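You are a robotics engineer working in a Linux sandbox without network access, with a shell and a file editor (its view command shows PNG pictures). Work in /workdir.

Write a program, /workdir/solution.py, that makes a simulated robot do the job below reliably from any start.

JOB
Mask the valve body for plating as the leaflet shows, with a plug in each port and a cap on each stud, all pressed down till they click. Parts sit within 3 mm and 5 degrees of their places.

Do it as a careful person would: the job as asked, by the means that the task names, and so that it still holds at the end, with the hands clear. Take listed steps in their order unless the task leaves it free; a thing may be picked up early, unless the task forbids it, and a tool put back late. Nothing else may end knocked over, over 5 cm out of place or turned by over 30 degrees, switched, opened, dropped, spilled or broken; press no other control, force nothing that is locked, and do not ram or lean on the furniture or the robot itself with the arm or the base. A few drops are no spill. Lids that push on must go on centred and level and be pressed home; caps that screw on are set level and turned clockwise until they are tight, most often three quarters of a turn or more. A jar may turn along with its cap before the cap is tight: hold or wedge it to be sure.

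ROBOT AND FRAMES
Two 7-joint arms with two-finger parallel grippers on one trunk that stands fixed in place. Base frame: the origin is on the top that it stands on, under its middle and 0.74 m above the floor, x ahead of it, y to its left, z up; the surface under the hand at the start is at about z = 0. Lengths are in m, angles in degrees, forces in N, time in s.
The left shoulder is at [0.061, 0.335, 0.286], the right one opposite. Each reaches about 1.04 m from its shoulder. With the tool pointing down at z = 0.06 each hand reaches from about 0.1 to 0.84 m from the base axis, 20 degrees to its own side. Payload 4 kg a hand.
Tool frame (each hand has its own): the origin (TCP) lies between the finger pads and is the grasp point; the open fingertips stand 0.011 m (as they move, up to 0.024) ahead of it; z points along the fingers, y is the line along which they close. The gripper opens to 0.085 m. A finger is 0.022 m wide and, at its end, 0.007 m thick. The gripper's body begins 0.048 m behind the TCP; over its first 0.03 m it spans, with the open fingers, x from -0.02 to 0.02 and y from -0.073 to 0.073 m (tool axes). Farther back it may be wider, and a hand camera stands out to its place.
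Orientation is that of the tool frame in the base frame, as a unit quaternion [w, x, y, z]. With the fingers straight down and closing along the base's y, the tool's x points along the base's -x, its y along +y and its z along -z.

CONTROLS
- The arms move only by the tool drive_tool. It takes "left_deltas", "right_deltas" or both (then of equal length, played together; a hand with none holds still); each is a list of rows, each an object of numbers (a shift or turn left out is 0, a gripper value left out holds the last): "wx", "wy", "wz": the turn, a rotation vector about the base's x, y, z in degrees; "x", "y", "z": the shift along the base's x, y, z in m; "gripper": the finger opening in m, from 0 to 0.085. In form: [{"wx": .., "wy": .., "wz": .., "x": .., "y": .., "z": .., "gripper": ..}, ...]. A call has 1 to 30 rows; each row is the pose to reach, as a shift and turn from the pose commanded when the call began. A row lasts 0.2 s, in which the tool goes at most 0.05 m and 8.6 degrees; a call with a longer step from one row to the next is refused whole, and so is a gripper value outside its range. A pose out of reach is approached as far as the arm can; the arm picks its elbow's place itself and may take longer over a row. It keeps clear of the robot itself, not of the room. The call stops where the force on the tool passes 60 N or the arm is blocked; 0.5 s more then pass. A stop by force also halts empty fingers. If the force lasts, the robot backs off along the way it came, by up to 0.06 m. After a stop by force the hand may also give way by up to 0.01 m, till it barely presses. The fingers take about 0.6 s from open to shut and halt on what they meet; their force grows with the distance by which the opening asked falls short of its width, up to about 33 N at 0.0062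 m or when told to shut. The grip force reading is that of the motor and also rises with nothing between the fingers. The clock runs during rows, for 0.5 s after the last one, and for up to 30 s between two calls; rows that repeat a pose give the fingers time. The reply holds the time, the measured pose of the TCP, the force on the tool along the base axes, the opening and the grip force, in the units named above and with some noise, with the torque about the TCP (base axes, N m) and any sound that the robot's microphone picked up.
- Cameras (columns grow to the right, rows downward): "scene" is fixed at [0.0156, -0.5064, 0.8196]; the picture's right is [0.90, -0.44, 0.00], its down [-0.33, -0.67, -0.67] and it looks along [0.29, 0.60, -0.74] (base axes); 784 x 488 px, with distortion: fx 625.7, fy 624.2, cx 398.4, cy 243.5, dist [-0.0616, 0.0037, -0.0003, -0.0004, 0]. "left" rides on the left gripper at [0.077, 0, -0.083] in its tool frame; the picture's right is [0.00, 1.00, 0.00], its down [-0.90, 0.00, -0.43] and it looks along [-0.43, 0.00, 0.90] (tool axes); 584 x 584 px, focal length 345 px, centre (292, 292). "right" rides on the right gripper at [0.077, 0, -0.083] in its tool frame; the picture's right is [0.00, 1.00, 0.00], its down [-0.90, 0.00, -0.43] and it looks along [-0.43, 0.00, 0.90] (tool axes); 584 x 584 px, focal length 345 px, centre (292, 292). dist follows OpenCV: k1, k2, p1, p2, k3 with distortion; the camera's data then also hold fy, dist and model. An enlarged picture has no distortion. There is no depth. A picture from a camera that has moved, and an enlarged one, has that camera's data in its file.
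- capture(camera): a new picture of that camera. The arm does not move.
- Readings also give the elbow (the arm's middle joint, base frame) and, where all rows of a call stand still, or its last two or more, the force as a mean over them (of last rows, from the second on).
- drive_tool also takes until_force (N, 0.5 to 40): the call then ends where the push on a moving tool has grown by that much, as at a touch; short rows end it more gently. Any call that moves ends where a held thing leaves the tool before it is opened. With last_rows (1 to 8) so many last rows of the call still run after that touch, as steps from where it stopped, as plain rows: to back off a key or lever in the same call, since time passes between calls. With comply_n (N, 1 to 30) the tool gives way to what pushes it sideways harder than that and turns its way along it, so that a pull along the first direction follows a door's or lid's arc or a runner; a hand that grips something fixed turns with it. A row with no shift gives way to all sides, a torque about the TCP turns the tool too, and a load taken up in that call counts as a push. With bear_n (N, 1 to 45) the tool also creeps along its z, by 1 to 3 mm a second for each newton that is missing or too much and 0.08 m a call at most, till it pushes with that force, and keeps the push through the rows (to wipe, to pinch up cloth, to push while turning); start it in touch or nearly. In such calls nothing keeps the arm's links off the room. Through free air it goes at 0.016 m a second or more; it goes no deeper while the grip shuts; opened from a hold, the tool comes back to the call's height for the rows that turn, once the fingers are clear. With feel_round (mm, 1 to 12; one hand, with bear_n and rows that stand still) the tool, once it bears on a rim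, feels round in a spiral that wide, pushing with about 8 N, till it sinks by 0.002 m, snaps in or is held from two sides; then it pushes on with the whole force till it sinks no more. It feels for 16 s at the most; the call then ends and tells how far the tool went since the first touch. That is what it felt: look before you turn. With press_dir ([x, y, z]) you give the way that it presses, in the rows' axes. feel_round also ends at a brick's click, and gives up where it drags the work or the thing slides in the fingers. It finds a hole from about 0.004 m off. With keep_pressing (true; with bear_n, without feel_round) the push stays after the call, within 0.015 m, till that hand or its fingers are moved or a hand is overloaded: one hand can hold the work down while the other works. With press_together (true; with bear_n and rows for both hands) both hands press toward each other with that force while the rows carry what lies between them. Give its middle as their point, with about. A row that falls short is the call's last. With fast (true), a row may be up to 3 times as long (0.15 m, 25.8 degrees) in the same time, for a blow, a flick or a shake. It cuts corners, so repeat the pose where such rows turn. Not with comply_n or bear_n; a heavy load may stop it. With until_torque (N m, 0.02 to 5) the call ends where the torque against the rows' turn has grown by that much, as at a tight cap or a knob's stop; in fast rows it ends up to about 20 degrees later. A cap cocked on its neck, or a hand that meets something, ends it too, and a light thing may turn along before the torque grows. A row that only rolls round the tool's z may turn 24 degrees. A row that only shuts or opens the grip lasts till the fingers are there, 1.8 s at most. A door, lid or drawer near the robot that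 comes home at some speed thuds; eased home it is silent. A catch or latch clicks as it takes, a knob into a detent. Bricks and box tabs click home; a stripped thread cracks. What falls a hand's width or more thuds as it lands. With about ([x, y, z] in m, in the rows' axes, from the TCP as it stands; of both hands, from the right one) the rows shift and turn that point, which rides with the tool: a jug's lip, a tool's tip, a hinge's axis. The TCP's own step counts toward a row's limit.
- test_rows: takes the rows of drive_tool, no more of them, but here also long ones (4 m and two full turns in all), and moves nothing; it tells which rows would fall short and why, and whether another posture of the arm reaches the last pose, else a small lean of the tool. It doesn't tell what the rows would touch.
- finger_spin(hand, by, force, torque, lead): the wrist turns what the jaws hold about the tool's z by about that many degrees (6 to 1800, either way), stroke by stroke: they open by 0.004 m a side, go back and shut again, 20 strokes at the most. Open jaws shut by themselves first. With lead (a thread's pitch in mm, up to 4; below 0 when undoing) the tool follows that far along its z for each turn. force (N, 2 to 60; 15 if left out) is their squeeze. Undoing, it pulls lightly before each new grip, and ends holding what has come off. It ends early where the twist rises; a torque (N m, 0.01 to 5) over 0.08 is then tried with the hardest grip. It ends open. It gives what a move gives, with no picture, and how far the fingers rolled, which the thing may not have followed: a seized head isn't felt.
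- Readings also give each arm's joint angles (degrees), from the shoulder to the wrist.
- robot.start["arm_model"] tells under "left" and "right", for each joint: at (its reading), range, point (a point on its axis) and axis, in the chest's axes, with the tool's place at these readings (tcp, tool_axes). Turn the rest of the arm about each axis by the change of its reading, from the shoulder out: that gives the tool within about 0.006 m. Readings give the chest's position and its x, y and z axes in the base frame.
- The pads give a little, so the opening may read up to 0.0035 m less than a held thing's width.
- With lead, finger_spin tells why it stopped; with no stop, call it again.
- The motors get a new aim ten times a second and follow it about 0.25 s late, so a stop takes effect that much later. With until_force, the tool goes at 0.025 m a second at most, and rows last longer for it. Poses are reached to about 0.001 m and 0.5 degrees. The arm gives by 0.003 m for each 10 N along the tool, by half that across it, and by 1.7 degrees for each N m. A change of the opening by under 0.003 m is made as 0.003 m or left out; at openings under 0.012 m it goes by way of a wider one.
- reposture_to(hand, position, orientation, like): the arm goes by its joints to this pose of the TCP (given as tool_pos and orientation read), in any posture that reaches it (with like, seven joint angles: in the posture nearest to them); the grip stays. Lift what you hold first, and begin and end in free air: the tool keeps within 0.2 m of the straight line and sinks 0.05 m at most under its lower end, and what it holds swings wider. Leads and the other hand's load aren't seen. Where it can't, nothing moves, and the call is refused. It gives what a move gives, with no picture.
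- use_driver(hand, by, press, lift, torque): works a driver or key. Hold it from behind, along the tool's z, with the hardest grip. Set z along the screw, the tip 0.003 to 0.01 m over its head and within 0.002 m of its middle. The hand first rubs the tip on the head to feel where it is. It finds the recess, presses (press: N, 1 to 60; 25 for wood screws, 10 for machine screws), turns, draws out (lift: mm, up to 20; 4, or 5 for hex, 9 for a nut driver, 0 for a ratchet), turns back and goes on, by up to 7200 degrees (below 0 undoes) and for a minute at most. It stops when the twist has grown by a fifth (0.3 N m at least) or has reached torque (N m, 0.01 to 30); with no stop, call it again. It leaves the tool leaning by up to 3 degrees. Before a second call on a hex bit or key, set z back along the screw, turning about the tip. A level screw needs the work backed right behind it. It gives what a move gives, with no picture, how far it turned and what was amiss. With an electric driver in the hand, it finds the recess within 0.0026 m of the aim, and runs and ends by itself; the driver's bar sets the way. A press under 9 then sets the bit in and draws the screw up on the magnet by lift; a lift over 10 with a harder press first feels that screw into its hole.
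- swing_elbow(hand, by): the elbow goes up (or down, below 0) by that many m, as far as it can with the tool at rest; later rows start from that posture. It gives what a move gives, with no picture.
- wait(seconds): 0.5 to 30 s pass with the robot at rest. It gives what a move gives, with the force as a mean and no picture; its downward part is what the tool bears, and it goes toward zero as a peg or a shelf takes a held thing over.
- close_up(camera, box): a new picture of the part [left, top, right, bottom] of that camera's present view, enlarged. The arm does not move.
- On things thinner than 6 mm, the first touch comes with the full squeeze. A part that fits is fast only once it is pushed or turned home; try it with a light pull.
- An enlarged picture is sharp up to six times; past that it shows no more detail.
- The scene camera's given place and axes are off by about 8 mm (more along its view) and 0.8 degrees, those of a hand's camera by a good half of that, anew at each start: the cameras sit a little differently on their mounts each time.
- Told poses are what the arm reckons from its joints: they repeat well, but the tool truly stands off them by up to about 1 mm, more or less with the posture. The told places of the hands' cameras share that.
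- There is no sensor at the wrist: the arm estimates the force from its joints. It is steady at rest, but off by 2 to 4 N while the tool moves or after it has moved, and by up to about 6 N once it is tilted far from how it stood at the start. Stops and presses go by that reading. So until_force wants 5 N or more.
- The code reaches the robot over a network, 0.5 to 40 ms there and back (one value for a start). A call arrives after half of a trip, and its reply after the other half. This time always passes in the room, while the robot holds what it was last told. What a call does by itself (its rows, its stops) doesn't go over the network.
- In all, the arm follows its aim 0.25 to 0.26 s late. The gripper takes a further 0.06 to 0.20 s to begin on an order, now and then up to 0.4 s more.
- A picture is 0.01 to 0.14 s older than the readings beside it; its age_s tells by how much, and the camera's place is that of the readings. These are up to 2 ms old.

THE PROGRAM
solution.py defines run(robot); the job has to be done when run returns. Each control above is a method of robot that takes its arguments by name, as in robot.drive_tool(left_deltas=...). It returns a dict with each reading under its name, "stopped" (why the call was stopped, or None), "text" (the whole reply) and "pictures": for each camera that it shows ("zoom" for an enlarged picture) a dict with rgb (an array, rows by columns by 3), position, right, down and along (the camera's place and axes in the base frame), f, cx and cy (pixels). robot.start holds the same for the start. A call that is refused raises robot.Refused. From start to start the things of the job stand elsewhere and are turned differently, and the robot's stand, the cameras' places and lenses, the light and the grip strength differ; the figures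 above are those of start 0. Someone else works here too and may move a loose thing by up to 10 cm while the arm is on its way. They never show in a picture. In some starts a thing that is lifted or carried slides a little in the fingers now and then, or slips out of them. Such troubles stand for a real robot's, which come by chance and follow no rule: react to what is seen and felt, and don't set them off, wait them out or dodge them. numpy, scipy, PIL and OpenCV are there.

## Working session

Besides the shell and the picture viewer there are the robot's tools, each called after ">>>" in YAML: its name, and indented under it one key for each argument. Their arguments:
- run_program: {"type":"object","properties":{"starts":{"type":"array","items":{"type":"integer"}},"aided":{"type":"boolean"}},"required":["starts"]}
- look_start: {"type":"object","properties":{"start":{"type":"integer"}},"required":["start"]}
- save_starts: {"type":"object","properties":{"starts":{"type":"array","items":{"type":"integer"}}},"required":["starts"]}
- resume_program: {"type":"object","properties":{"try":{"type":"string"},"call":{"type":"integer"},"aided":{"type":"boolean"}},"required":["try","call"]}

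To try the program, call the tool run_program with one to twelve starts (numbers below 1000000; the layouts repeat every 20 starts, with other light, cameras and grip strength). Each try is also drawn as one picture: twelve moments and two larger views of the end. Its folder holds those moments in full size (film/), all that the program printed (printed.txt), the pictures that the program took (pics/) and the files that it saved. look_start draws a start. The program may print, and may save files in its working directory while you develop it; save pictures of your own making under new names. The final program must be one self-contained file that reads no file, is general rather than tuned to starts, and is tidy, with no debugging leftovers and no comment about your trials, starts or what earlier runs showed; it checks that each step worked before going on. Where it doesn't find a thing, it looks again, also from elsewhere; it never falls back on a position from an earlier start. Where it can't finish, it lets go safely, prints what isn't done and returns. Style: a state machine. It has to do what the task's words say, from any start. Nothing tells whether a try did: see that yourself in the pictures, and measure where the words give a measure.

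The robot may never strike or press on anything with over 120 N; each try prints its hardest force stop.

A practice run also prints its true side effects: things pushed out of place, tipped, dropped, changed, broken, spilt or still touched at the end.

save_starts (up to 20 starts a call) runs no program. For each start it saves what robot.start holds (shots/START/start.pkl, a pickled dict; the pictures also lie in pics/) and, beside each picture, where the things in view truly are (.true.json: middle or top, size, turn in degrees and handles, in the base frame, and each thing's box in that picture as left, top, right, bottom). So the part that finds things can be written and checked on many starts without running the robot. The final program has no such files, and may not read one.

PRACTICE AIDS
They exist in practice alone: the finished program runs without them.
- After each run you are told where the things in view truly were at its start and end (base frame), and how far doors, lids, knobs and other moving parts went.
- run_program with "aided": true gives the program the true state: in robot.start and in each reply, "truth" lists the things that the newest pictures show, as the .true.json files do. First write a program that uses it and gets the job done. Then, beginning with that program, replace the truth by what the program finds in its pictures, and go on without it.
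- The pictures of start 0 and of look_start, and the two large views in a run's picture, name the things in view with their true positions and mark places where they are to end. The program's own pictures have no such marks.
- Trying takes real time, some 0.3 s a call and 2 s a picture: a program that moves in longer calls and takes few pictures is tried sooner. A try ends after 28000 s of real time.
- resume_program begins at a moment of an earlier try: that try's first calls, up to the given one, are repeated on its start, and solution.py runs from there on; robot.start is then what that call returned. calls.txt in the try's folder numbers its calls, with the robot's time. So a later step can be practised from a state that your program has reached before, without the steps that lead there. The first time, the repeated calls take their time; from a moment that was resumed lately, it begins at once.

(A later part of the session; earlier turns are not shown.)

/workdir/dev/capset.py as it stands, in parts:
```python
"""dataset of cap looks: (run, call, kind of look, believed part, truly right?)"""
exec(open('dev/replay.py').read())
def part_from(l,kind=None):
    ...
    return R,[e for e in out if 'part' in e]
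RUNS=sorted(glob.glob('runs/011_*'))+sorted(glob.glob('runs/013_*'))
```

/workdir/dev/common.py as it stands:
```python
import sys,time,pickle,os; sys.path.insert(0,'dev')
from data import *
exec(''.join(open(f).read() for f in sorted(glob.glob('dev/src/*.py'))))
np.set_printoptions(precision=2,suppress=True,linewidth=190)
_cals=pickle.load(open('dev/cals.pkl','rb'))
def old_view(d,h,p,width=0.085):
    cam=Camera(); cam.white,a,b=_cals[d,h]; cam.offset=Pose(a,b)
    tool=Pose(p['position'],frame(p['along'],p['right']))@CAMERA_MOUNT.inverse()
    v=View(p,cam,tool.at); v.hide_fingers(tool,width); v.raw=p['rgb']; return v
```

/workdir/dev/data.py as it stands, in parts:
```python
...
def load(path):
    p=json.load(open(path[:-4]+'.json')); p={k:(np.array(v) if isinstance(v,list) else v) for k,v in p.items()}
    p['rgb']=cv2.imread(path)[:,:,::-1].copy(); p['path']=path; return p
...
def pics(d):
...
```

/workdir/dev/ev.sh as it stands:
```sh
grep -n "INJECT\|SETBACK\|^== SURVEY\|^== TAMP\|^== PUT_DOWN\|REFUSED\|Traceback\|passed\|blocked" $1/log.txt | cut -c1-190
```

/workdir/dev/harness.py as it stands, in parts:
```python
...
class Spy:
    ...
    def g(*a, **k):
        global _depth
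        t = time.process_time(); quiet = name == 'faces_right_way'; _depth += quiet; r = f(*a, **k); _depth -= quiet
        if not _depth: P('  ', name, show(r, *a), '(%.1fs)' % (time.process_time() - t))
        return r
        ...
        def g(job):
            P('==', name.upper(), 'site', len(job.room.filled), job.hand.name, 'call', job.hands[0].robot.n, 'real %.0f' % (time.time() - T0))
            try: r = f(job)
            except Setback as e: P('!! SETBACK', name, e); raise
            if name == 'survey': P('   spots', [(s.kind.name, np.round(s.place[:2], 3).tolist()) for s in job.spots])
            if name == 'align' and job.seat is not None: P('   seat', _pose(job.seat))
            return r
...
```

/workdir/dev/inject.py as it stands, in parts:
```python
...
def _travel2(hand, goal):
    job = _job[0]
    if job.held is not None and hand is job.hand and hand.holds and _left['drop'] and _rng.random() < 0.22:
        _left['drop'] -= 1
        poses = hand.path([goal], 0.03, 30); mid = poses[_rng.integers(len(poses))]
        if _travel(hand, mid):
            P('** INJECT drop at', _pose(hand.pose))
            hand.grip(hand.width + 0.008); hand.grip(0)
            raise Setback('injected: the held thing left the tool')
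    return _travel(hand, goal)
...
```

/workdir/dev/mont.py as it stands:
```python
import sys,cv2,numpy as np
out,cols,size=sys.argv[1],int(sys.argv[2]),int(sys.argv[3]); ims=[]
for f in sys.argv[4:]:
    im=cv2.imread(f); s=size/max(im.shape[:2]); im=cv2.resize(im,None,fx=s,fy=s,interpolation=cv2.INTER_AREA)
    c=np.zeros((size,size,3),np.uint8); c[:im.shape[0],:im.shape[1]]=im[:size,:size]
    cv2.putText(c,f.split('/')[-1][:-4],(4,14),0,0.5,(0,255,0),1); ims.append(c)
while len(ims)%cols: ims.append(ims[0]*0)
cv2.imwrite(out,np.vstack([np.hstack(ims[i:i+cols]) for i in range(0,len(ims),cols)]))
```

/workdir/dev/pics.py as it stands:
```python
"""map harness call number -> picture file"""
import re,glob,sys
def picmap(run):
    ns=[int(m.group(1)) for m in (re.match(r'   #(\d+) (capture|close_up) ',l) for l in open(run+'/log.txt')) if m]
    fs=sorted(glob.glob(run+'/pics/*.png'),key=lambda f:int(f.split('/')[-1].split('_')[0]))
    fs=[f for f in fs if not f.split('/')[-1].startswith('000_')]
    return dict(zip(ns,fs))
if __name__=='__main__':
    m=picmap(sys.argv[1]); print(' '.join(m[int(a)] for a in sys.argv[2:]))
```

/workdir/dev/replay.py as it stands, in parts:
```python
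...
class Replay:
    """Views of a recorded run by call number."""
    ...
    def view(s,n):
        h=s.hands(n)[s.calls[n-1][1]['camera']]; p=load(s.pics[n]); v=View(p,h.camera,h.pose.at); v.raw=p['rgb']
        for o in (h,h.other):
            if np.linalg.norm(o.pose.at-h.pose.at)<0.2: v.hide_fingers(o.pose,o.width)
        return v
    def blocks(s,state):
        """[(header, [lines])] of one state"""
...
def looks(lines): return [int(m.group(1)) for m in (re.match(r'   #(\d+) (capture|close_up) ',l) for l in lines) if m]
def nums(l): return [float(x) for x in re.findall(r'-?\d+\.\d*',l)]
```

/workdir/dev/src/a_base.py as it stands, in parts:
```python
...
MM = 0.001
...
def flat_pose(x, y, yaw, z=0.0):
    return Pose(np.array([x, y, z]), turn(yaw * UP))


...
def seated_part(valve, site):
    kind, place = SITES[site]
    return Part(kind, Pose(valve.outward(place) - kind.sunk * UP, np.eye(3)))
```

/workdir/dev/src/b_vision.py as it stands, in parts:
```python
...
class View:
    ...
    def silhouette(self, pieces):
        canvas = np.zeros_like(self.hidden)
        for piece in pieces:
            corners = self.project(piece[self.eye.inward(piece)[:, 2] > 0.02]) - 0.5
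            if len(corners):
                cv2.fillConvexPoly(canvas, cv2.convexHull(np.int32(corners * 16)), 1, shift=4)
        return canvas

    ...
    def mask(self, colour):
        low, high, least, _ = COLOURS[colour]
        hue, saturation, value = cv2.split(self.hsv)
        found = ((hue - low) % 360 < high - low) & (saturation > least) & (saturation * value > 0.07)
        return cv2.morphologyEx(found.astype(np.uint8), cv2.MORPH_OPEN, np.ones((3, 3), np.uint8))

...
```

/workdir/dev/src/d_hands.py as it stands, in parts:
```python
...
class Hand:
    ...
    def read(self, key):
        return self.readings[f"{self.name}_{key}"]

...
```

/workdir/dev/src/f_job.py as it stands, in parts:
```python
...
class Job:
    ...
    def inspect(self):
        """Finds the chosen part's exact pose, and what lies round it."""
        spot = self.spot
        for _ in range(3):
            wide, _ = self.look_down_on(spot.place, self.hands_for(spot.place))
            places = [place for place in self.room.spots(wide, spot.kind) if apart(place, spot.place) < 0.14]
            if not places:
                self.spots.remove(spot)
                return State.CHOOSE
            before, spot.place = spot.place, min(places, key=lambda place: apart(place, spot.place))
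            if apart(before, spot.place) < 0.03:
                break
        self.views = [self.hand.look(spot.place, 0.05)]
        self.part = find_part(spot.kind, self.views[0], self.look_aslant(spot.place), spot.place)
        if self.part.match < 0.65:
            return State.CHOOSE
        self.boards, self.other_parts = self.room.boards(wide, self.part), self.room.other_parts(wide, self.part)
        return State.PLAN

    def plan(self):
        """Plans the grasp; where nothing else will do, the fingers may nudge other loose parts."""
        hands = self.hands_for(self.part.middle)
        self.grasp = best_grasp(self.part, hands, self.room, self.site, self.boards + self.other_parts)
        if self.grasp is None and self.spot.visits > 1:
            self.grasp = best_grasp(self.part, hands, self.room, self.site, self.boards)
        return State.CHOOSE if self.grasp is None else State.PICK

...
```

```bash
cd /workdir; n=$(grep -n "^   #598 " runs/014_start3/log.txt | cut -d: -f1); sed -n "$((n-42)),$((n+12))p" runs/014_start3/log.txt | grep -v "repos" | cut -c1-200; echo;  n=$(grep -n "^   #202 " runs/014_start10/log.txt | cut -d: -f1); sed -n "$((n-8)),$((n+22))p" runs/014_start10/log.txt | grep -v repos | cut -c1-200; python3 dev/mont.py /tmp/m.png 3 500 $(python3 dev/pics.py runs/014_start3 598) $(python3 dev/pics.py runs/014_start10 202) $(python3 dev/pics.py runs/014_start16 110)
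```

```text
   #566 close_up right
   #567 close_up left
   fit_part cap m0.77 mid [301.6  -39.08 183.53] axis [0.23 0.42 0.88] low 167.4 d [1.17 0.54 0.9 ] (0.0s)
   measure_held HELD front [ 1.24 -0.89 17.68] axis [-1. -0.  0.] m0.77 (0.1s)
   #568 drive l t1075 [314.2 -15.7 232.4] F [-0.7, -0.5, 0.9] w30.7 {'until_force': 10}   q 
   #569 drive l t1077 [307.7 -28.6 205.5] F [-0.5, 0.2, 0.4] w30.7 {'until_force': 10}   q 
   #570 drive l t1078 [307.8 -28.5 205.5] F [-0.5, 0.6, 0.3] w14.3    q 
   #571 drive r t1080 [299.7 -60.6 179.7] F [0.7, -0.6, 1.8] w31.7    q 
   #572 drive r t1081 [304.6 -96.5 196.4] F [0.4, 0.0, 2.3] w31.7    q 
   #573 close_up right
   #574 close_up left
   fit_part cap m0.99 mid [300.95 -39.52 183.3 ] axis [0.26 0.42 0.87] low 167.5 d [-0.56 -0.27 -0.26] (0.0s)
   measure_held HELD front [-1.14  0.01 39.63] axis [ 0.02  0.   -1.  ] m0.99 (0.1s)
   #576 drive r t1082 [ 312.  -159.9  225. ] F [-0.8, 1.0, 2.1] w31.7    q 
== ALIGN site 4 left call 578 real 1735
   #580 drive l t1096 [ 158.8 -153.6  117.2] F [-1.8, 0.0, 0.3] w13.3    q 
   #581 close_up left
   fit_valve [176.21 -95.22  42.  ] yaw 49.4 [0.49 0.23 0.   1.  ] (0.1s)
   #583 drive l t1098 [ 158.  -155.9  209.9] F [-2.0, -0.5, 0.5] w13.3    q 
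   #586 capture left
   search_valve [180. -82.  42.] yaw 18.0 (0.5s)
   #588 drive l t1115 [ 134.7 -118.   117.3] F [-0.8, 0.1, 0.7] w13.3    q 
   #589 close_up left
   fit_valve [180.19 -80.83  42.  ] yaw 18.1 [1.   1.   0.98 1.  ] (0.1s)
   #590 close_up left
   fit_part cap m0.54 mid [ 134.25 -118.15   90.98] axis [-0.01  0.    1.  ] low 76.9 d [-0.43  0.19 -0.68] (0.0s)
   measure_held HELD front [-1.21 -0.3  40.3 ] axis [ 0.02 -0.   -1.  ] m0.54 (0.0s)
   seat [ 136.12 -117.48   82.32] yaw 43.1
== PRESS site 4 left call 590 real 1822
   #591 drive l t1117 [ 136.5 -117.6  110.2] F [-1.5, 1.0, 0.4] w13.3 {'until_force': 10}   q 
   #592 drive l t1119 [ 135.9 -117.7  103.5] F [-1.4, 1.0, 2.0] w13.3 {'until_force': 8} stopped in row 9 (left hand): the force on the tool changed by as much as w  q 
   #593 drive l t1128 [ 136.4 -116.8   81.9] F [-0.3, -0.2, 1.5] w16.9 {'bear_n': 32, 'feel_round': 4} stopped in row 8 (left hand): it sank and bears again, or is held from two  ['the left tool went 
   #594 drive l t1130 [ 136.4 -116.8   81.7] F [-1.8, 10.3, 32.5] w16.9 {'bear_n': 32}   q 
   #595 drive l t1132 [ 136.4 -116.8   81.6] F [0.1, 0.4, 1.1] w25.5    q 
   #597 drive l t1133 [ 136.7 -117.3  196.1] F [-1.4, 0.5, 1.0] w25.5    q 
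== CHECK site 4 left call 597 real 1870
   #598 close_up left
   fit_valve [180.55 -81.14  42.  ] yaw 18.1 [1. 1. 1. 1.] (0.1s)
   covered (0, 0.99) (0.0s)
   covered (1, 0.97) (0.0s)
   covered (2, 0.97) (0.0s)
   covered (3, 0.98) (0.0s)
   covered (4, 0.74) (0.0s)
!! SETBACK check a part isn't in its site
== RECOVER site 4 left call 598 real 1871
   #600 drive l t1135 [ 136.8 -117.3  265.4] F [-1.1, 0.0, 1.0] w25.5    q 
== CHOOSE site 4 left call 600 real 1873
== SURVEY site 4 left call 600 real 1873

== RECOVER site 1 right call 196 real 500
   #198 drive r t411 [207.5  72.2 285. ] F [1.7, 1.0, -0.7] w0.0    q 
== CHECK site 1 right call 198 real 501
   #199 close_up right
   fit_valve [191.85  45.58  41.43] yaw -163.2 [0.27 0.65 0.   0.  ] (0.1s)
   #201 capture right
   search_valve None (0.5s)
   #202 close_up right
   fit_valve [194.9   46.6   41.43] yaw -165.3 [0.24 0.53 0.   0.  ] (0.1s)
   covered (0, 0.3) (0.0s)
   covered (1, 0.95) (0.0s)
== TAMP site 1 right call 202 real 509
   #205 drive r t427 [208.2  70.  121.4] F [-0.3, -0.6, -2.7] w0.0    q 
   #206 drive r t429 [208.3  71.2 107. ] F [-0.9, 0.6, -0.5] w0.0 {'until_force': 8} stopped in row 11 (right hand): the force on the tool changed by as much as  q 
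   #207 drive r t432 [208.8  74.3 106.6] F [-4.5, -5.3, 39.8] w0.0 {'bear_n': 40}   q 
   #209 drive r t433 [208.1  69.5 189.3] F [0.6, 0.8, -0.4] w0.0    q 
   #217 drive l t457 [208.6  70.8 122.4] F [-0.6, -0.1, 0.5] w0.0    q 
   #218 drive l t460 [209.5  69.5 106.9] F [0.2, 1.1, 1.5] w0.0 {'until_force': 8} stopped in row 11 (left hand): the force on the tool changed by as much as   q 
   #219 drive l t462 [210.9  67.5 106.4] F [-2.0, 4.1, 41.6] w0.0 {'bear_n': 40}   q 
   #221 drive l t464 [208.4  71.  194.3] F [-1.2, 0.3, 0.5] w0.0    q 
!! SETBACK tamp the large plug doesn't click
```

View /tmp/m.png

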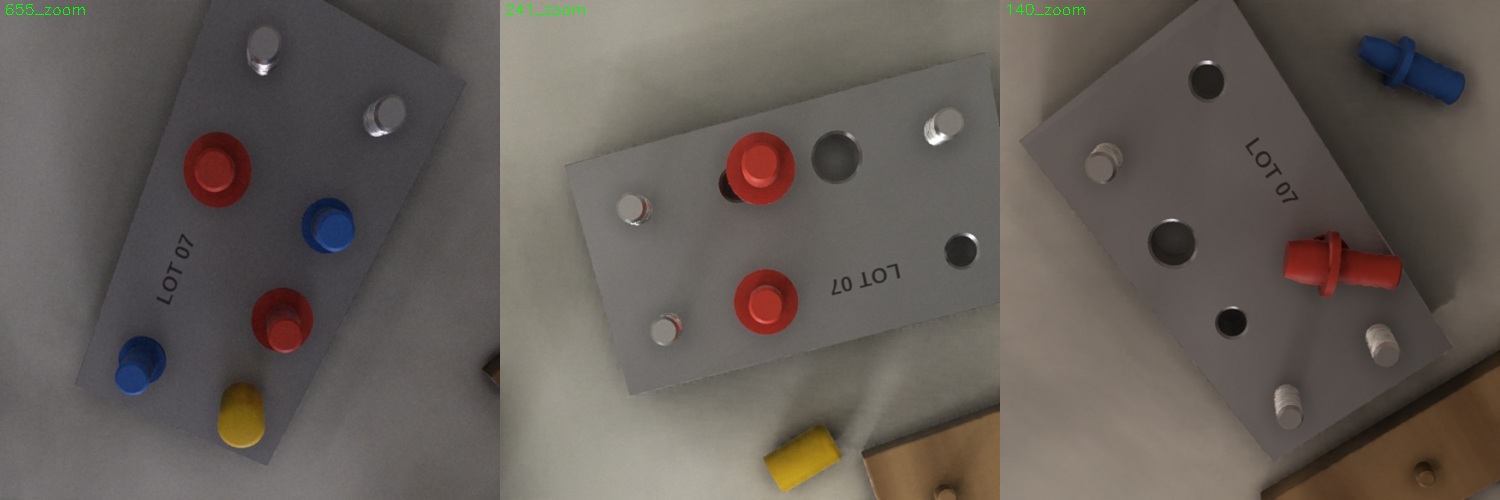

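```bash
cd /workdir; cat > /tmp/s.py <<'EOF'
exec(open('dev/replay.py').read())
runs=sorted(glob.glob('runs/011_*'))+sorted(glob.glob('runs/013_*'))+sorted(glob.glob('runs/014_*'))
for run in runs:
    log=open(run+'/log.txt').read().split('\n'); g=None
    for i,l in enumerate(log):
        if 'best_grasp' in l: g=l
        if l.startswith('== PUT_DOWN'):
            j=i+1
            while not log[j].startswith(('==','VALVE')): j+=1
            b=log[i+1:j]
            if any('INJECT' in x for x in b): continue
            touch=[x for x in b if 'until_force' in x]
            nxt=next((x for x in log[j:] if 'find_part' in x),''); ng=next((x for x in log[j:] if 'best_grasp' in x),'')
            print(run[5:].replace('start',''),g[14:].split('(')[0].replace('  ',' ').replace('lean ','l')[:80],'|',(touch[-1].split('t',1)[1].split('F')[0][4:] if touch else 'DROP' if any('left the' in x for x in b) else '?'),'|',nxt.split('mid')[-1].split('axis')[0],ng.split('cost')[-1][:5])
EOF
python3 /tmp/s.py; echo; grep -B12 "SETBACK.*\(left the tool; the\|slipped out\)" runs/01[134]_*/log.txt | grep "SETBACK" | cut -c1-110
```

```text
011_22 right cost 8.0 w17 open29 l0 mid [12.  0.  18.04] axis [ 1.  -0.  -0.03]  | [302.3 -49.4  28.9]  |  [310.75 -40.34   8.73]   0.5 
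011_24 left cost 9.5 w42 open54 l0 mid [-0.  -0.  14.51] axis [-0.  -0.97 0.23]  | [160.4  30.3  25.6]  |  [160.13  32.41  10.38]   1.4 
011_26 right cost 11.4 w42 open54 l12 mid [-4.  0.  17.54] axis [ 0.05 -0.97 0.23]  | [380.4 -96.3  28.9]  |  [379.54 -98.24  10.41]   1.4 
011_28 left cost 9.3 w12 open24 l0 mid [19.17 -0.  16.61] axis [-0.97 0.  0.23]  | [175.2 -41.8  28.3]  |  [180.87 -59.54  10.37]   0.3 
011_28 right cost 9.3 w17 open29 l0 mid [-7.  -0.  18.26] axis [ 1.  -0.  -0.01]  | [192.7  46.8  27.3]  |  [190.8   39.85   8.83]   1.6 
011_28 left cost 10.2 w29 open41 l0 mid [ 4.  0.  17.29] axis [ 0.  -1.  0.05]  | [188.2  43.5  27.6]  |  [189.38  38.95   8.94]   1.4 
011_29 left cost 9.5 w42 open54 l0 mid [-0.  0.  16.43] axis [-0.  -0.99 0.12]  | [330.  -40.5  27. ]  |  [117.99  21.22   8.9 ]   13.4
011_29 left cost 13.4 w42 open54 l12 mid [-4.  0. 19.1] axis [0.03 0.99 0.16]  | [232.9 -34.4  29.9]  |  [232.36 -29.47   8.6 ]   2.9 
011_29 right cost 10.6 w12 open24 l12 mid [15.45 -1.55 12.16] axis [-0.68 0.12 0.73]  | [247.8 -28.3  29.7]  |  [249.65 -28.86   8.5 ]   0.2 
011_29 right cost 13.6 w17 open24 l0 mid [-16.99  0.  17.98] axis [ 1.  0.  -0.03]  | [341.6 -27.4  28.3]  |  [324.72 -34.72   9.12]   0.2 
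011_29 left cost 9.0 w17 open29 l0 mid [ 5.  0.  18.38] axis [1. 0. 0.]  |  [327.1 -36.2  28.9]  |  [324.83 -44.07   8.88]   0.5 
011_33 right cost 11.2 w42 open54 l12 mid [-0.  0.  18.62] axis [0.02 0.99 0.11]  | [290.   39.7  29.1]  |  [290.66  38.44   8.45]   0.2 
011_37 left cost 8.2 w18 open30 l0 mid [ 0.95 -0.  18.44] axis [ 0.99 -0.  0.14]  | [279.7 -38.7  28.3]  |  [279.94 -39.2    8.44]   0.7 
011_38 right cost 10.0 w42 open54 l0 mid [ 0. -0. 14.5] axis [ 0.  -0.97 0.23]  | [390.3 -28.9  27.6]  |  [392.26 -28.8   10.41]   0.3 
011_38 right cost 12.1 w42 open54 l24 mid [ 4.  0.  19.07] axis [ 0.06 -0.99 0.12]  | [197.6  -2.   40.6]  |  [189.8    4.79   8.44]   0.2 
011_38 left cost 10.2 w17 open29 l12 mid [ 0.  0.  20.64] axis [ 0.98 0.  -0.21]  | [269.9 -30.1  34.2]  |  [268.72 -28.63   8.53]   0.5 
011_38 right cost 14.5 w31 open43 l0 mid [ 7.  -0.  17.53] axis [-0.24 -0.97 0.01]  | [266.2 -35.2  27.2]  |  [280.28 -10.79   8.65]   1.4 
011_39 right cost 12.4 w42 open54 l24 mid [-0.  0.  18.67] axis [0.1 0.97 0.22]  | [219.9 140.8  30. ]  |  [223.16 139.36  10.63]   0.8 
011_39 left cost 9.5 w42 open54 l0 mid [ 0.  0.  16.48] axis [ 0.  -0.99 0.13]  | [ 230.8 -120.3   26.8]  |  [ 230.99 -120.22    9.42]   0.2 
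013_0 right cost 0.0 w18 open30 l0 mid [-0.01 -0.04 9.41] axis [-0.  -0.01 -1. ]  | [ 286.3 -120.1   27.3]  |  [ 292.27 -118.19    8.45]   0.6 
013_0 left cost 12.0 w18 open30 l17 mid [ 4.92 0.28 19.31] axis [0.18 0.06 0.98]  |  [359.5  -0.2  37.6]  |  [336.4   -7.45   8.52]   0.6 
013_1 right cost 12.2 w17 open24 l12 mid [ 0.  0.  21.41] axis [1.  0.02 0.09]  | [369.3   0.   32.4]  |  [369.73   0.93   8.55]   0.5 
013_1 left cost 9.6 w17 open29 l0 mid [ 4.  -0.  18.43] axis [-1. -0. 0.]  |  [356.1   0.3  28.8]  |  [363.83   7.12   9.19]   0.0 
013_10 right cost 30.0 w30 open37 l12 mid [-7.  0.  21.04] axis [-0.85 -0.44 0.3 ]  | [364.7  76.6  34.8]  |  [364.69  63.43  11.84]   1.8 
013_10 right cost 11.2 w17 open29 l12 mid [ 9.69 -0.  22.11] axis [-0.97 0.  -0.25]  |  [354.6  62.2  35.2]  |  [331.51   2.1   13.61]   0.0 
013_10 right cost 0.0 w17 open29 l0 mid [-11.99 -0.  17.93] axis [-1.  -0.  -0.04]  |  [154.2 -69.4  35.5]  |  
013_11 right cost 0.0 w18 open30 l0 mid [ 0.09 -0.01 9.41] axis [ 0.02 -0.  -1. ]  | [143.  151.9  26.5]  |  [138.66 152.63   8.45]   1.1 
013_11 left cost 10.7 w17 open29 l12 mid [-0.  0.  20.23] axis [ 0.98 0.  -0.17]  |  [170.4  20.1  33.8]  |  [171.1   19.4    8.67]   0.5 
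013_12 right cost 10.0 w42 open54 l0 mid [ 0.  0. 14.5] axis [ 0.  -0.97 0.23]  | [379.9 -19.7  26.2]  |  [379.17 -19.01  10.46]   1.8 
013_12 right cost 10.2 w17 open29 l12 mid [-0.  0.  20.56] axis [ 0.98 0.  -0.2 ]  |  [300.4  10.7  32.8]  |  [301.41  11.71   8.98]   0.0 
013_12 left cost 9.1 w17 open29 l0 mid [ 8.  0. 18.2] axis [1.  0.  0.02]  |  [295.4  15.5  28.7]  |  [299.65   8.81   9.01]   0.0 
013_14 right cost 9.0 w12 open24 l0 mid [-11.9  -0.  15.47] axis [0.95 0.  0.31]  | [194.8  20.5  28.3]  |  [190.45   9.49  10.33]   1.8 
013_14 right cost 10.9 w23 open35 l24 mid [ 4.91 -0.  18.28] axis [ 0.98 0.  -0.19]  | [188.7   6.1  33. ]  |  [192.89  14.36  10.37]   1.8 
013_14 right cost 9.0 w17 open29 l0 mid [-0.  -0.  18.12] axis [1.  0.  0.03]  |  [190.4   0.1  28.3]  |  [190.51  -0.03   8.64]   0.0 
013_16 right cost 9.0 w17 open29 l0 mid [-0.  0.  17.87] axis [ 1.  -0.  -0.04]  | [170.6   0.3  27.6]  |  [166.35   5.42   8.57]   8.0 
013_16 left cost 8.0 w17 open29 l0 mid [-0.09 0.38 26.43] axis [-0.01 0.03 1. ]  | [154.9 -68.9  35.3]  |  
014_10 right cost 8.0 w23 open35 l0 mid [-0.  0.  19.21] axis [-0. 0. 1.]  | [381.4  47.6  33. ]  |  [383.72  35.05  10.36]   1.8 
014_10 right cost 18.1 w42 open54 l0 mid [ 7.  -0.  19.51] axis [ 0.  -0.99 0.14]  | [361.5  63.4  29.9]  |  [362.03  71.01   8.62]   0.6 
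014_10 left cost 11.2 w17 open29 l12 mid [ 9.78 -0.  22.69] axis [-0.98 -0.  -0.21]  |  [350.3  69.3  34.6]  |  [331.29   1.56   8.79]   0.0 
014_13 right cost 11.7 w42 open54 l12 mid [-0.  -0.  18.68] axis [0.03 0.99 0.12]  | [310.1   0.2  29.2]  |  [310.53  -0.47   8.47]   0.6 
014_13 right cost 0.0 w17 open29 l0 mid [-12.  -0.  18.4] axis [-1. -0. 0.]  | [308.5  12.8  28.7]  |  [ 130.46 -152.76    8.56]   0.5 
014_17 right cost 0.0 w17 open29 l0 mid [-12.  -0.  18.32] axis [-1.  -0.  0.01]  | [258.  -18.5  27.4]  |  [ 242.88 -129.07    9.21]   15.4
014_17 right cost 15.4 w31 open43 l0 mid [-4.  -0.  16.95] axis [-0.26 -0.96 -0.05]  | DROP |  [384.51 -82.45  14.  ]   8.0 
014_17 right cost 8.0 w17 open29 l0 mid [ 0.  -0.01 26.43] axis [ 0. -0. 1.]  | [316.1  -8.1  35.3]  |  [259.76 -29.13   8.54]   0.0 
014_17 left cost 16.7 w31 open43 l0 mid [ 7.  0. 17.6] axis [ 0.26 -0.97 -0. ]  | DROP |  [313.06 155.46  30.97]   1.5 
014_3 left cost 0.0 w17 open29 l0 mid [-12.   0.  18.25] axis [-1.  0.  0.02]  | [313.   -3.   29.3]  |  [302.37  -2.48   8.52]   0.0 
014_3 left cost 0.5 w17 open29 l0 mid [-11.99 -0.  17.96] axis [-1.  -0.  0.04]  |  [297.1   3.8  36.4]  |  [289.05   0.41   8.55]   0.0 
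014_4 left cost 10.0 w42 open54 l0 mid [-0.  -0.  14.54] axis [-0.  -0.97 0.24]  | [149.8  30.4  26.3]  |  [148.37  31.29  10.41]   5.6 
014_4 left cost 9.6 w17 open29 l0 mid [ 4.  0.  18.19] axis [-1.  0.  -0.02]  | [147.   31.7  28.8]  |  [381.79 -32.99  11.49]   1.2 
014_5 left cost 22.1 w32 open44 l0 mid [-4.  0.  20.29] axis [ 0.5 -0.87 -0.02]  | [374.3  -0.4  31.5]  |  [370.43   0.09   8.57]   0.6 
014_9 left cost 10.0 w42 open54 l0 mid [-0.  0.  16.45] axis [-0.  -0.99 0.12]  | [330.  -39.8  26.3]  |  [116.68  20.89   8.47]   9.7 
014_9 right cost 8.0 w18 open30 l0 mid [-0.  -0.01 19.41] axis [-0. -0. 1.]  | [261.4 -37.2  33.4]  |  [259.44 -33.64   8.49]   0.6 
014_9 right cost 4.0 w17 open29 l0 mid [-7.  0.01 24.43] axis [-0. -0. -1.]  |  [ 364.8 -211.6  120.6]  |  [ 276.33 -165.28    9.67]   14.5
014_9 right cost 14.5 w17 open21 l0 mid [16.96 0.  17.26] axis [-1.  0.  -0.09]  |  [341.3 -46.9  28.5]  |  [345.98 -29.24   8.93]   0.0 
014_9 left cost 9.5 w17 open29 l0 mid [ 0.  0.  18.41] axis [-1. -0. 0.]  |  [330.2 -39.9  28.3]  |  [329.01 -47.36   8.5 ]   0.0 

runs/011_start29/log.txt:!! SETBACK hand_over the right hand was stopped: stopped (right hand): the held thing
runs/013_start1/log.txt:!! SETBACK hand_over the right hand was stopped: stopped (right hand): the held thing 
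runs/013_start10/log.txt:!! SETBACK align the left hand was stopped: stopped (left hand): the held thing left 
runs/014_start10/log.txt:!! SETBACK hand_over the left hand was stopped: stopped (left hand): the held thing l
runs/014_start17/log.txt:!! SETBACK put_down the right hand was stopped: stopped (right hand): the held thing 
runs/014_start17/log.txt:!! SETBACK put_down the left hand was stopped: stopped (left hand): the held thing le
runs/014_start9/log.txt:!! SETBACK pick the small plug has slipped out
```

```bash
cd /workdir; grep -n "spots" runs/014_start17/log.txt | cut -c1-260; ls runs/014_start17 runs/014_start17/film; cat > /tmp/s.py <<'EOF'
exec(open('dev/replay.py').read())
R=Replay('runs/014_start17'); print(' '.join(R.pics[n] for n in looks(R.blocks('SURVEY')[-2][1])))
EOF
python3 dev/mont.py /tmp/m.png 4 400 $(python3 /tmp/s.py)
```

```text
29:   spots [('large plug', [0.236, 0.277]), ('large plug', [0.139, 0.013]), ('small plug', [0.222, 0.021]), ('small plug', [0.192, 0.084]), ('cap', [0.352, -0.196]), ('cap', [0.287, 0.049]), ('cap', [0.213, -0.014]), ('large plug', [0.321, -0.407]), ('cap', [
166:   spots [('large plug', [0.321, -0.411]), ('large plug', [0.134, 0.059]), ('small plug', [0.211, 0.012]), ('small plug', [0.18, 0.077]), ('cap', [0.342, -0.212]), ('cap', [0.277, 0.038]), ('cap', [0.245, -0.13]), ('large plug', [0.228, 0.273]), ('small pl
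247:   spots [('large plug', [0.378, -0.201]), ('large plug', [0.321, -0.408]), ('small plug', [0.258, -0.097]), ('small plug', [0.181, 0.077]), ('cap', [0.342, -0.217]), ('cap', [0.278, 0.038]), ('cap', [0.246, -0.131]), ('large plug', [0.228, 0.273]), ('smal
698:   spots [('large plug', [0.321, -0.409]), ('cap', [0.386, -0.082]), ('cap', [0.277, 0.038]), ('cap', [0.262, -0.03])]
806:   spots [('large plug', [0.32, -0.409]), ('cap', [0.324, -0.012]), ('cap', [0.322, 0.113]), ('cap', [0.313, 0.167])]
949:   spots [('cap', [0.313, 0.155]), ('large plug', [0.32, -0.411])]
1060:   spots [('large plug', [0.32, -0.41])]
1083:   spots [('large plug', [0.32, -0.41])]
1110:   spots [('large plug', [0.32, -0.409])]
1134:   spots [('large plug', [0.32, -0.411])]
1137:   spots [('large plug', [0.32, -0.411])]
runs/014_start17:
calls.pkl
calls.txt
cams.pkl
film
film.png
log.txt
pics
printed.txt
solution.py

runs/014_start17/film:
00_0s.png
01_43s.png
02_96s.png
03_139s.png
04_229s.png
05_327s.png
06_515s.png
07_706s.png
08_873s.png
09_1024s.png
10_1274s.png
11_1444s.png
```

View /tmp/m.png

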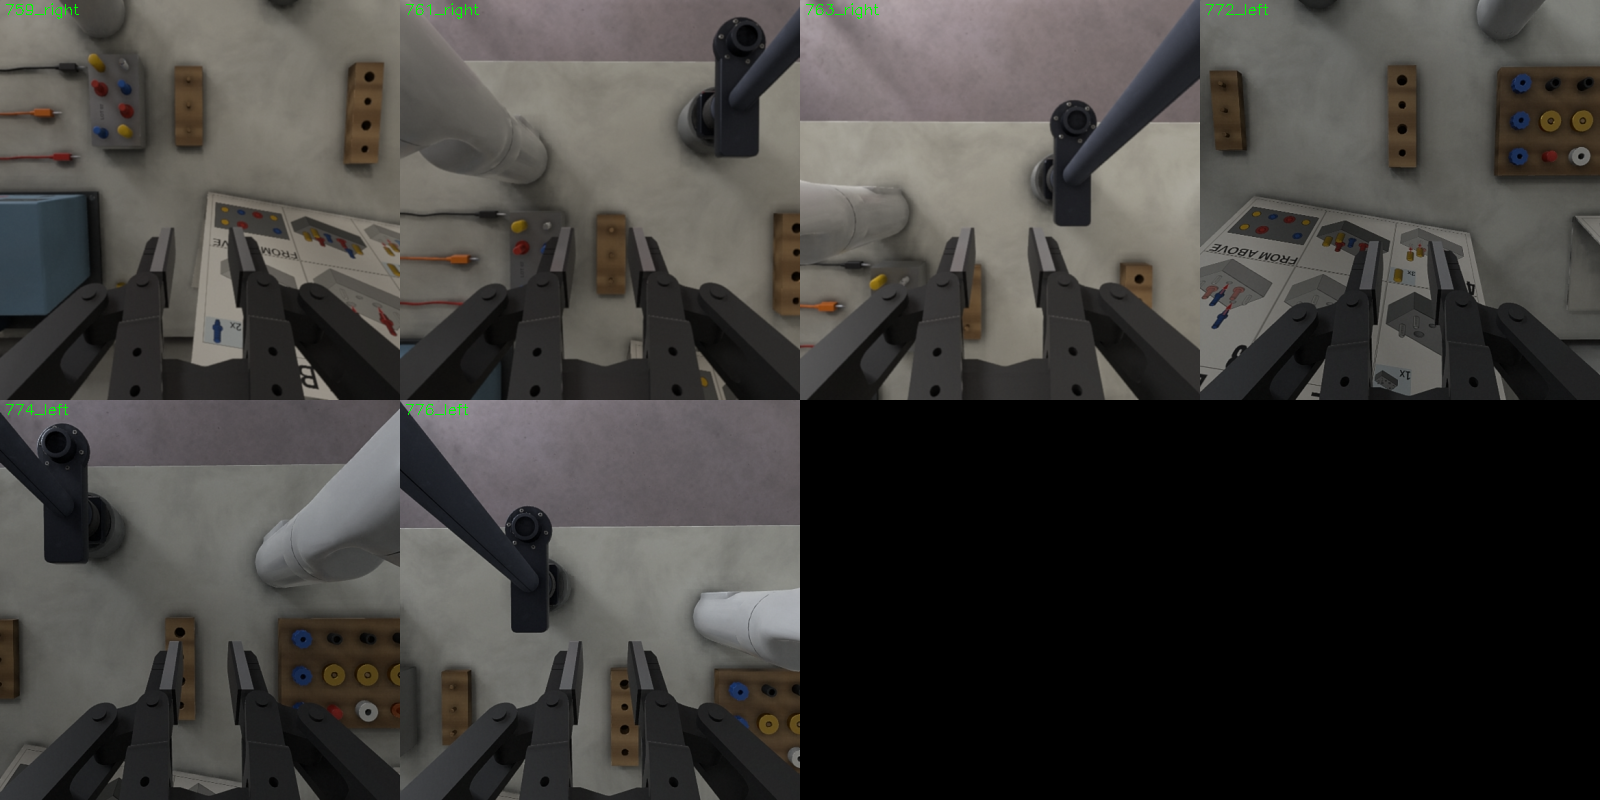

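```bash
cd /workdir; cat > /tmp/s.py <<'EOF'
exec(open('dev/replay.py').read())
runs=sorted(glob.glob('runs/011_*'))+sorted(glob.glob('runs/013_*'))+sorted(glob.glob('runs/014_*'))
for run in runs:
    R=Replay(run); b=[x for x in R.blocks('CHECK') if int(x[0].split()[3])>=4]
    if not b: continue
    l,lines=b[-1]; fv=[x for x in lines if 'fit_valve' in x]; n=nums(fv[-1]); valve=flat_pose(n[0]*MM,n[1]*MM,n[3],n[2]*MM); v=R.view(looks(lines)[-1])
    m=(cv2.erode(v.silhouette(seated_part(valve,4).pieces),np.ones((7,7),np.uint8))>0)&(v.hidden==0)
    h=v.hsv[m]
    # wood in the first survey view
    w=R.view(looks(R.blocks('SURVEY')[0][1])[0]); wm=cv2.erode(w.mask('wood'),np.ones((5,5),np.uint8))>0; hw=w.hsv[wm]
    if len(h): print(run[5:].ljust(12),'cap hue',np.percentile(h[:,0],[2,20,50,98]).round(),'sat',np.percentile(h[:,1],[2,20,50]).round(2),' wood hue',np.percentile(hw[:,0],[2,50,98]).round(),'sat',np.percentile(hw[:,1],[50,98]).round(2))
EOF
python3 /tmp/s.py; python3 - <<'EOF'
import json,glob
for s in (0,9,10,17):
    t=json.load(open(glob.glob(f'/workdir/shots/{s}/pics/*scene*.true.json')[0]))
    t=t if isinstance(t,list) else t.get('things',t)
    print(s,[(x['name'],x.get('middle'),x.get('size')) for x in t if any(k in x['name'] for k in ('leaflet','rectif','supply','wall','table','bench'))])
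EOF
```

```text
011_start22  cap hue [43. 46. 47. 48.] sat [0.63 0.79 0.82]  wood hue [22. 32. 35.] sat [0.4  0.67]
011_start23  cap hue [38. 46. 47. 48.] sat [0.63 0.76 0.81]  wood hue [27. 31. 33.] sat [0.4  0.57]
011_start24  cap hue [44. 46. 47. 48.] sat [0.65 0.81 0.83]  wood hue [25. 30. 32.] sat [0.39 0.56]
011_start25  cap hue [44. 45. 46. 48.] sat [0.64 0.78 0.8 ]  wood hue [25. 29. 33.] sat [0.4  0.47]
011_start26  cap hue [43. 46. 47. 48.] sat [0.65 0.8  0.82]  wood hue [27. 30. 32.] sat [0.39 0.46]
011_start27  cap hue [44. 47. 48. 49.] sat [0.61 0.79 0.82]  wood hue [23. 32. 36.] sat [0.4 0.7]
011_start28  cap hue [44. 45. 46. 47.] sat [0.7  0.79 0.81]  wood hue [28. 30. 32.] sat [0.41 0.49]
011_start29  cap hue [40. 46. 47. 48.] sat [0.61 0.76 0.8 ]  wood hue [27. 30. 33.] sat [0.39 0.47]
011_start33  cap hue [44. 46. 47. 48.] sat [0.69 0.78 0.83]  wood hue [28. 32. 35.] sat [0.42 0.5 ]
011_start37  cap hue [45. 46. 46. 47.] sat [0.69 0.77 0.81]  wood hue [27. 29. 32.] sat [0.41 0.47]
011_start38  cap hue [45. 46. 47. 48.] sat [0.72 0.79 0.81]  wood hue [25. 29. 34.] sat [0.4 0.5]
011_start39  cap hue [44. 46. 46. 48.] sat [0.68 0.81 0.82]  wood hue [22. 31. 33.] sat [0.38 0.66]
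013_start0   cap hue [42. 46. 47. 48.] sat [0.66 0.77 0.79]  wood hue [27. 31. 33.] sat [0.4  0.58]
013_start1   cap hue [44. 46. 46. 48.] sat [0.65 0.79 0.81]  wood hue [25. 29. 33.] sat [0.39 0.47]
013_start10  cap hue [46. 47. 48. 49.] sat [0.72 0.77 0.82]  wood hue [27. 30. 32.] sat [0.4  0.47]
013_start11  cap hue [43. 46. 47. 48.] sat [0.61 0.8  0.83]  wood hue [26. 31. 33.] sat [0.4  0.61]
013_start12  cap hue [38. 46. 47. 48.] sat [0.64 0.77 0.81]  wood hue [25. 31. 35.] sat [0.4  0.61]
013_start14  cap hue [42. 46. 47. 48.] sat [0.63 0.78 0.81]  wood hue [26. 31. 33.] sat [0.4  0.57]
013_start15  cap hue [41. 46. 46. 47.] sat [0.65 0.79 0.81]  wood hue [26. 31. 34.] sat [0.38 0.52]
014_start10  cap hue [46. 47. 47. 48.] sat [0.69 0.77 0.81]  wood hue [27. 30. 32.] sat [0.4  0.46]
014_start13  cap hue [44. 46. 47. 48.] sat [0.67 0.75 0.79]  wood hue [27. 30. 32.] sat [0.39 0.45]
014_start17  cap hue [45. 47. 47. 48.] sat [0.68 0.79 0.83]  wood hue [27. 30. 33.] sat [0.41 0.49]
014_start3   cap hue [37. 46. 46. 47.] sat [0.64 0.77 0.81]  wood hue [24. 30. 33.] sat [0.41 0.59]
014_start4   cap hue [45. 47. 48. 49.] sat [0.65 0.79 0.81]  wood hue [24. 31. 35.] sat [0.4  0.59]
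014_start5   cap hue [45. 46. 47. 49.] sat [0.67 0.8  0.82]  wood hue [28. 31. 33.] sat [0.43 0.5 ]
014_start9   cap hue [39. 46. 47. 49.] sat [0.65 0.77 0.81]  wood hue [27. 31. 34.] sat [0.41 0.49]
0 [('masking leaflet', None, [0.42, 0.193, 0.265])]
9 [('masking leaflet', None, [0.42, 0.193, 0.265]), ('barrel leaflet', None, [0.42, 0.193, 0.265])]
10 [('masking leaflet', None, [0.42, 0.193, 0.265])]
17 [('masking leaflet', None, [0.42, 0.193, 0.265])]
```

```bash
cd /workdir; cat > /tmp/s.py <<'EOF'
exec(open('dev/replay.py').read())
R=Replay('runs/014_start3'); t=[]
for n,box_ in ((598,(200,410,370,580)),(590,(170,170,410,410))):
    v=R.view(n); x0,y0,x1,y1=box_
    ims=[np.uint8(np.clip(v.raw*1.8,0,255)),cv2.applyColorMap(np.uint8(np.clip((v.hsv[...,0]-15)*6,0,255)),cv2.COLORMAP_JET)[...,::-1],np.dstack([np.uint8(v.hsv[...,1].clip(0,1)*255)]*3),np.dstack([v.mask('yellow')*255]*3)]
    t.append(np.hstack([cv2.resize(i[y0:y1,x0:x1],(380,380)) for i in ims]))
    print(v.camera.white)
v=R.view(598); print(v.hsv[450:520:6,283], v.raw[450:520:6,283])
cv2.imwrite('/tmp/m.png',np.vstack(t)[...,::-1])
EOF
python3 /tmp/s.py
```

```text
[95. 91. 90.]
[95. 91. 90.]
[[38.44  0.78  0.63]
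 [38.9   0.82  0.75]
 [40.05  0.83  0.89]
 [40.88  0.85  0.91]
 [45.68  0.86  1.03]
 [45.2   0.84  1.14]
 [45.9   0.83  1.21]
 [46.07  0.8   1.29]
 [46.94  0.79  1.36]
 [45.29  0.77  1.43]
 [46.16  0.77  1.46]
 [45.85  0.7   1.56]] [[ 58  39  11]
 [ 71  48  12]
 [ 85  59  13]
 [ 88  61  13]
 [ 97  75  12]
 [109  82  17]
 [116  89  19]
 [122  95  22]
 [129 104  26]
 [135 105  30]
 [137 108  29]
 [147 117  41]]
```

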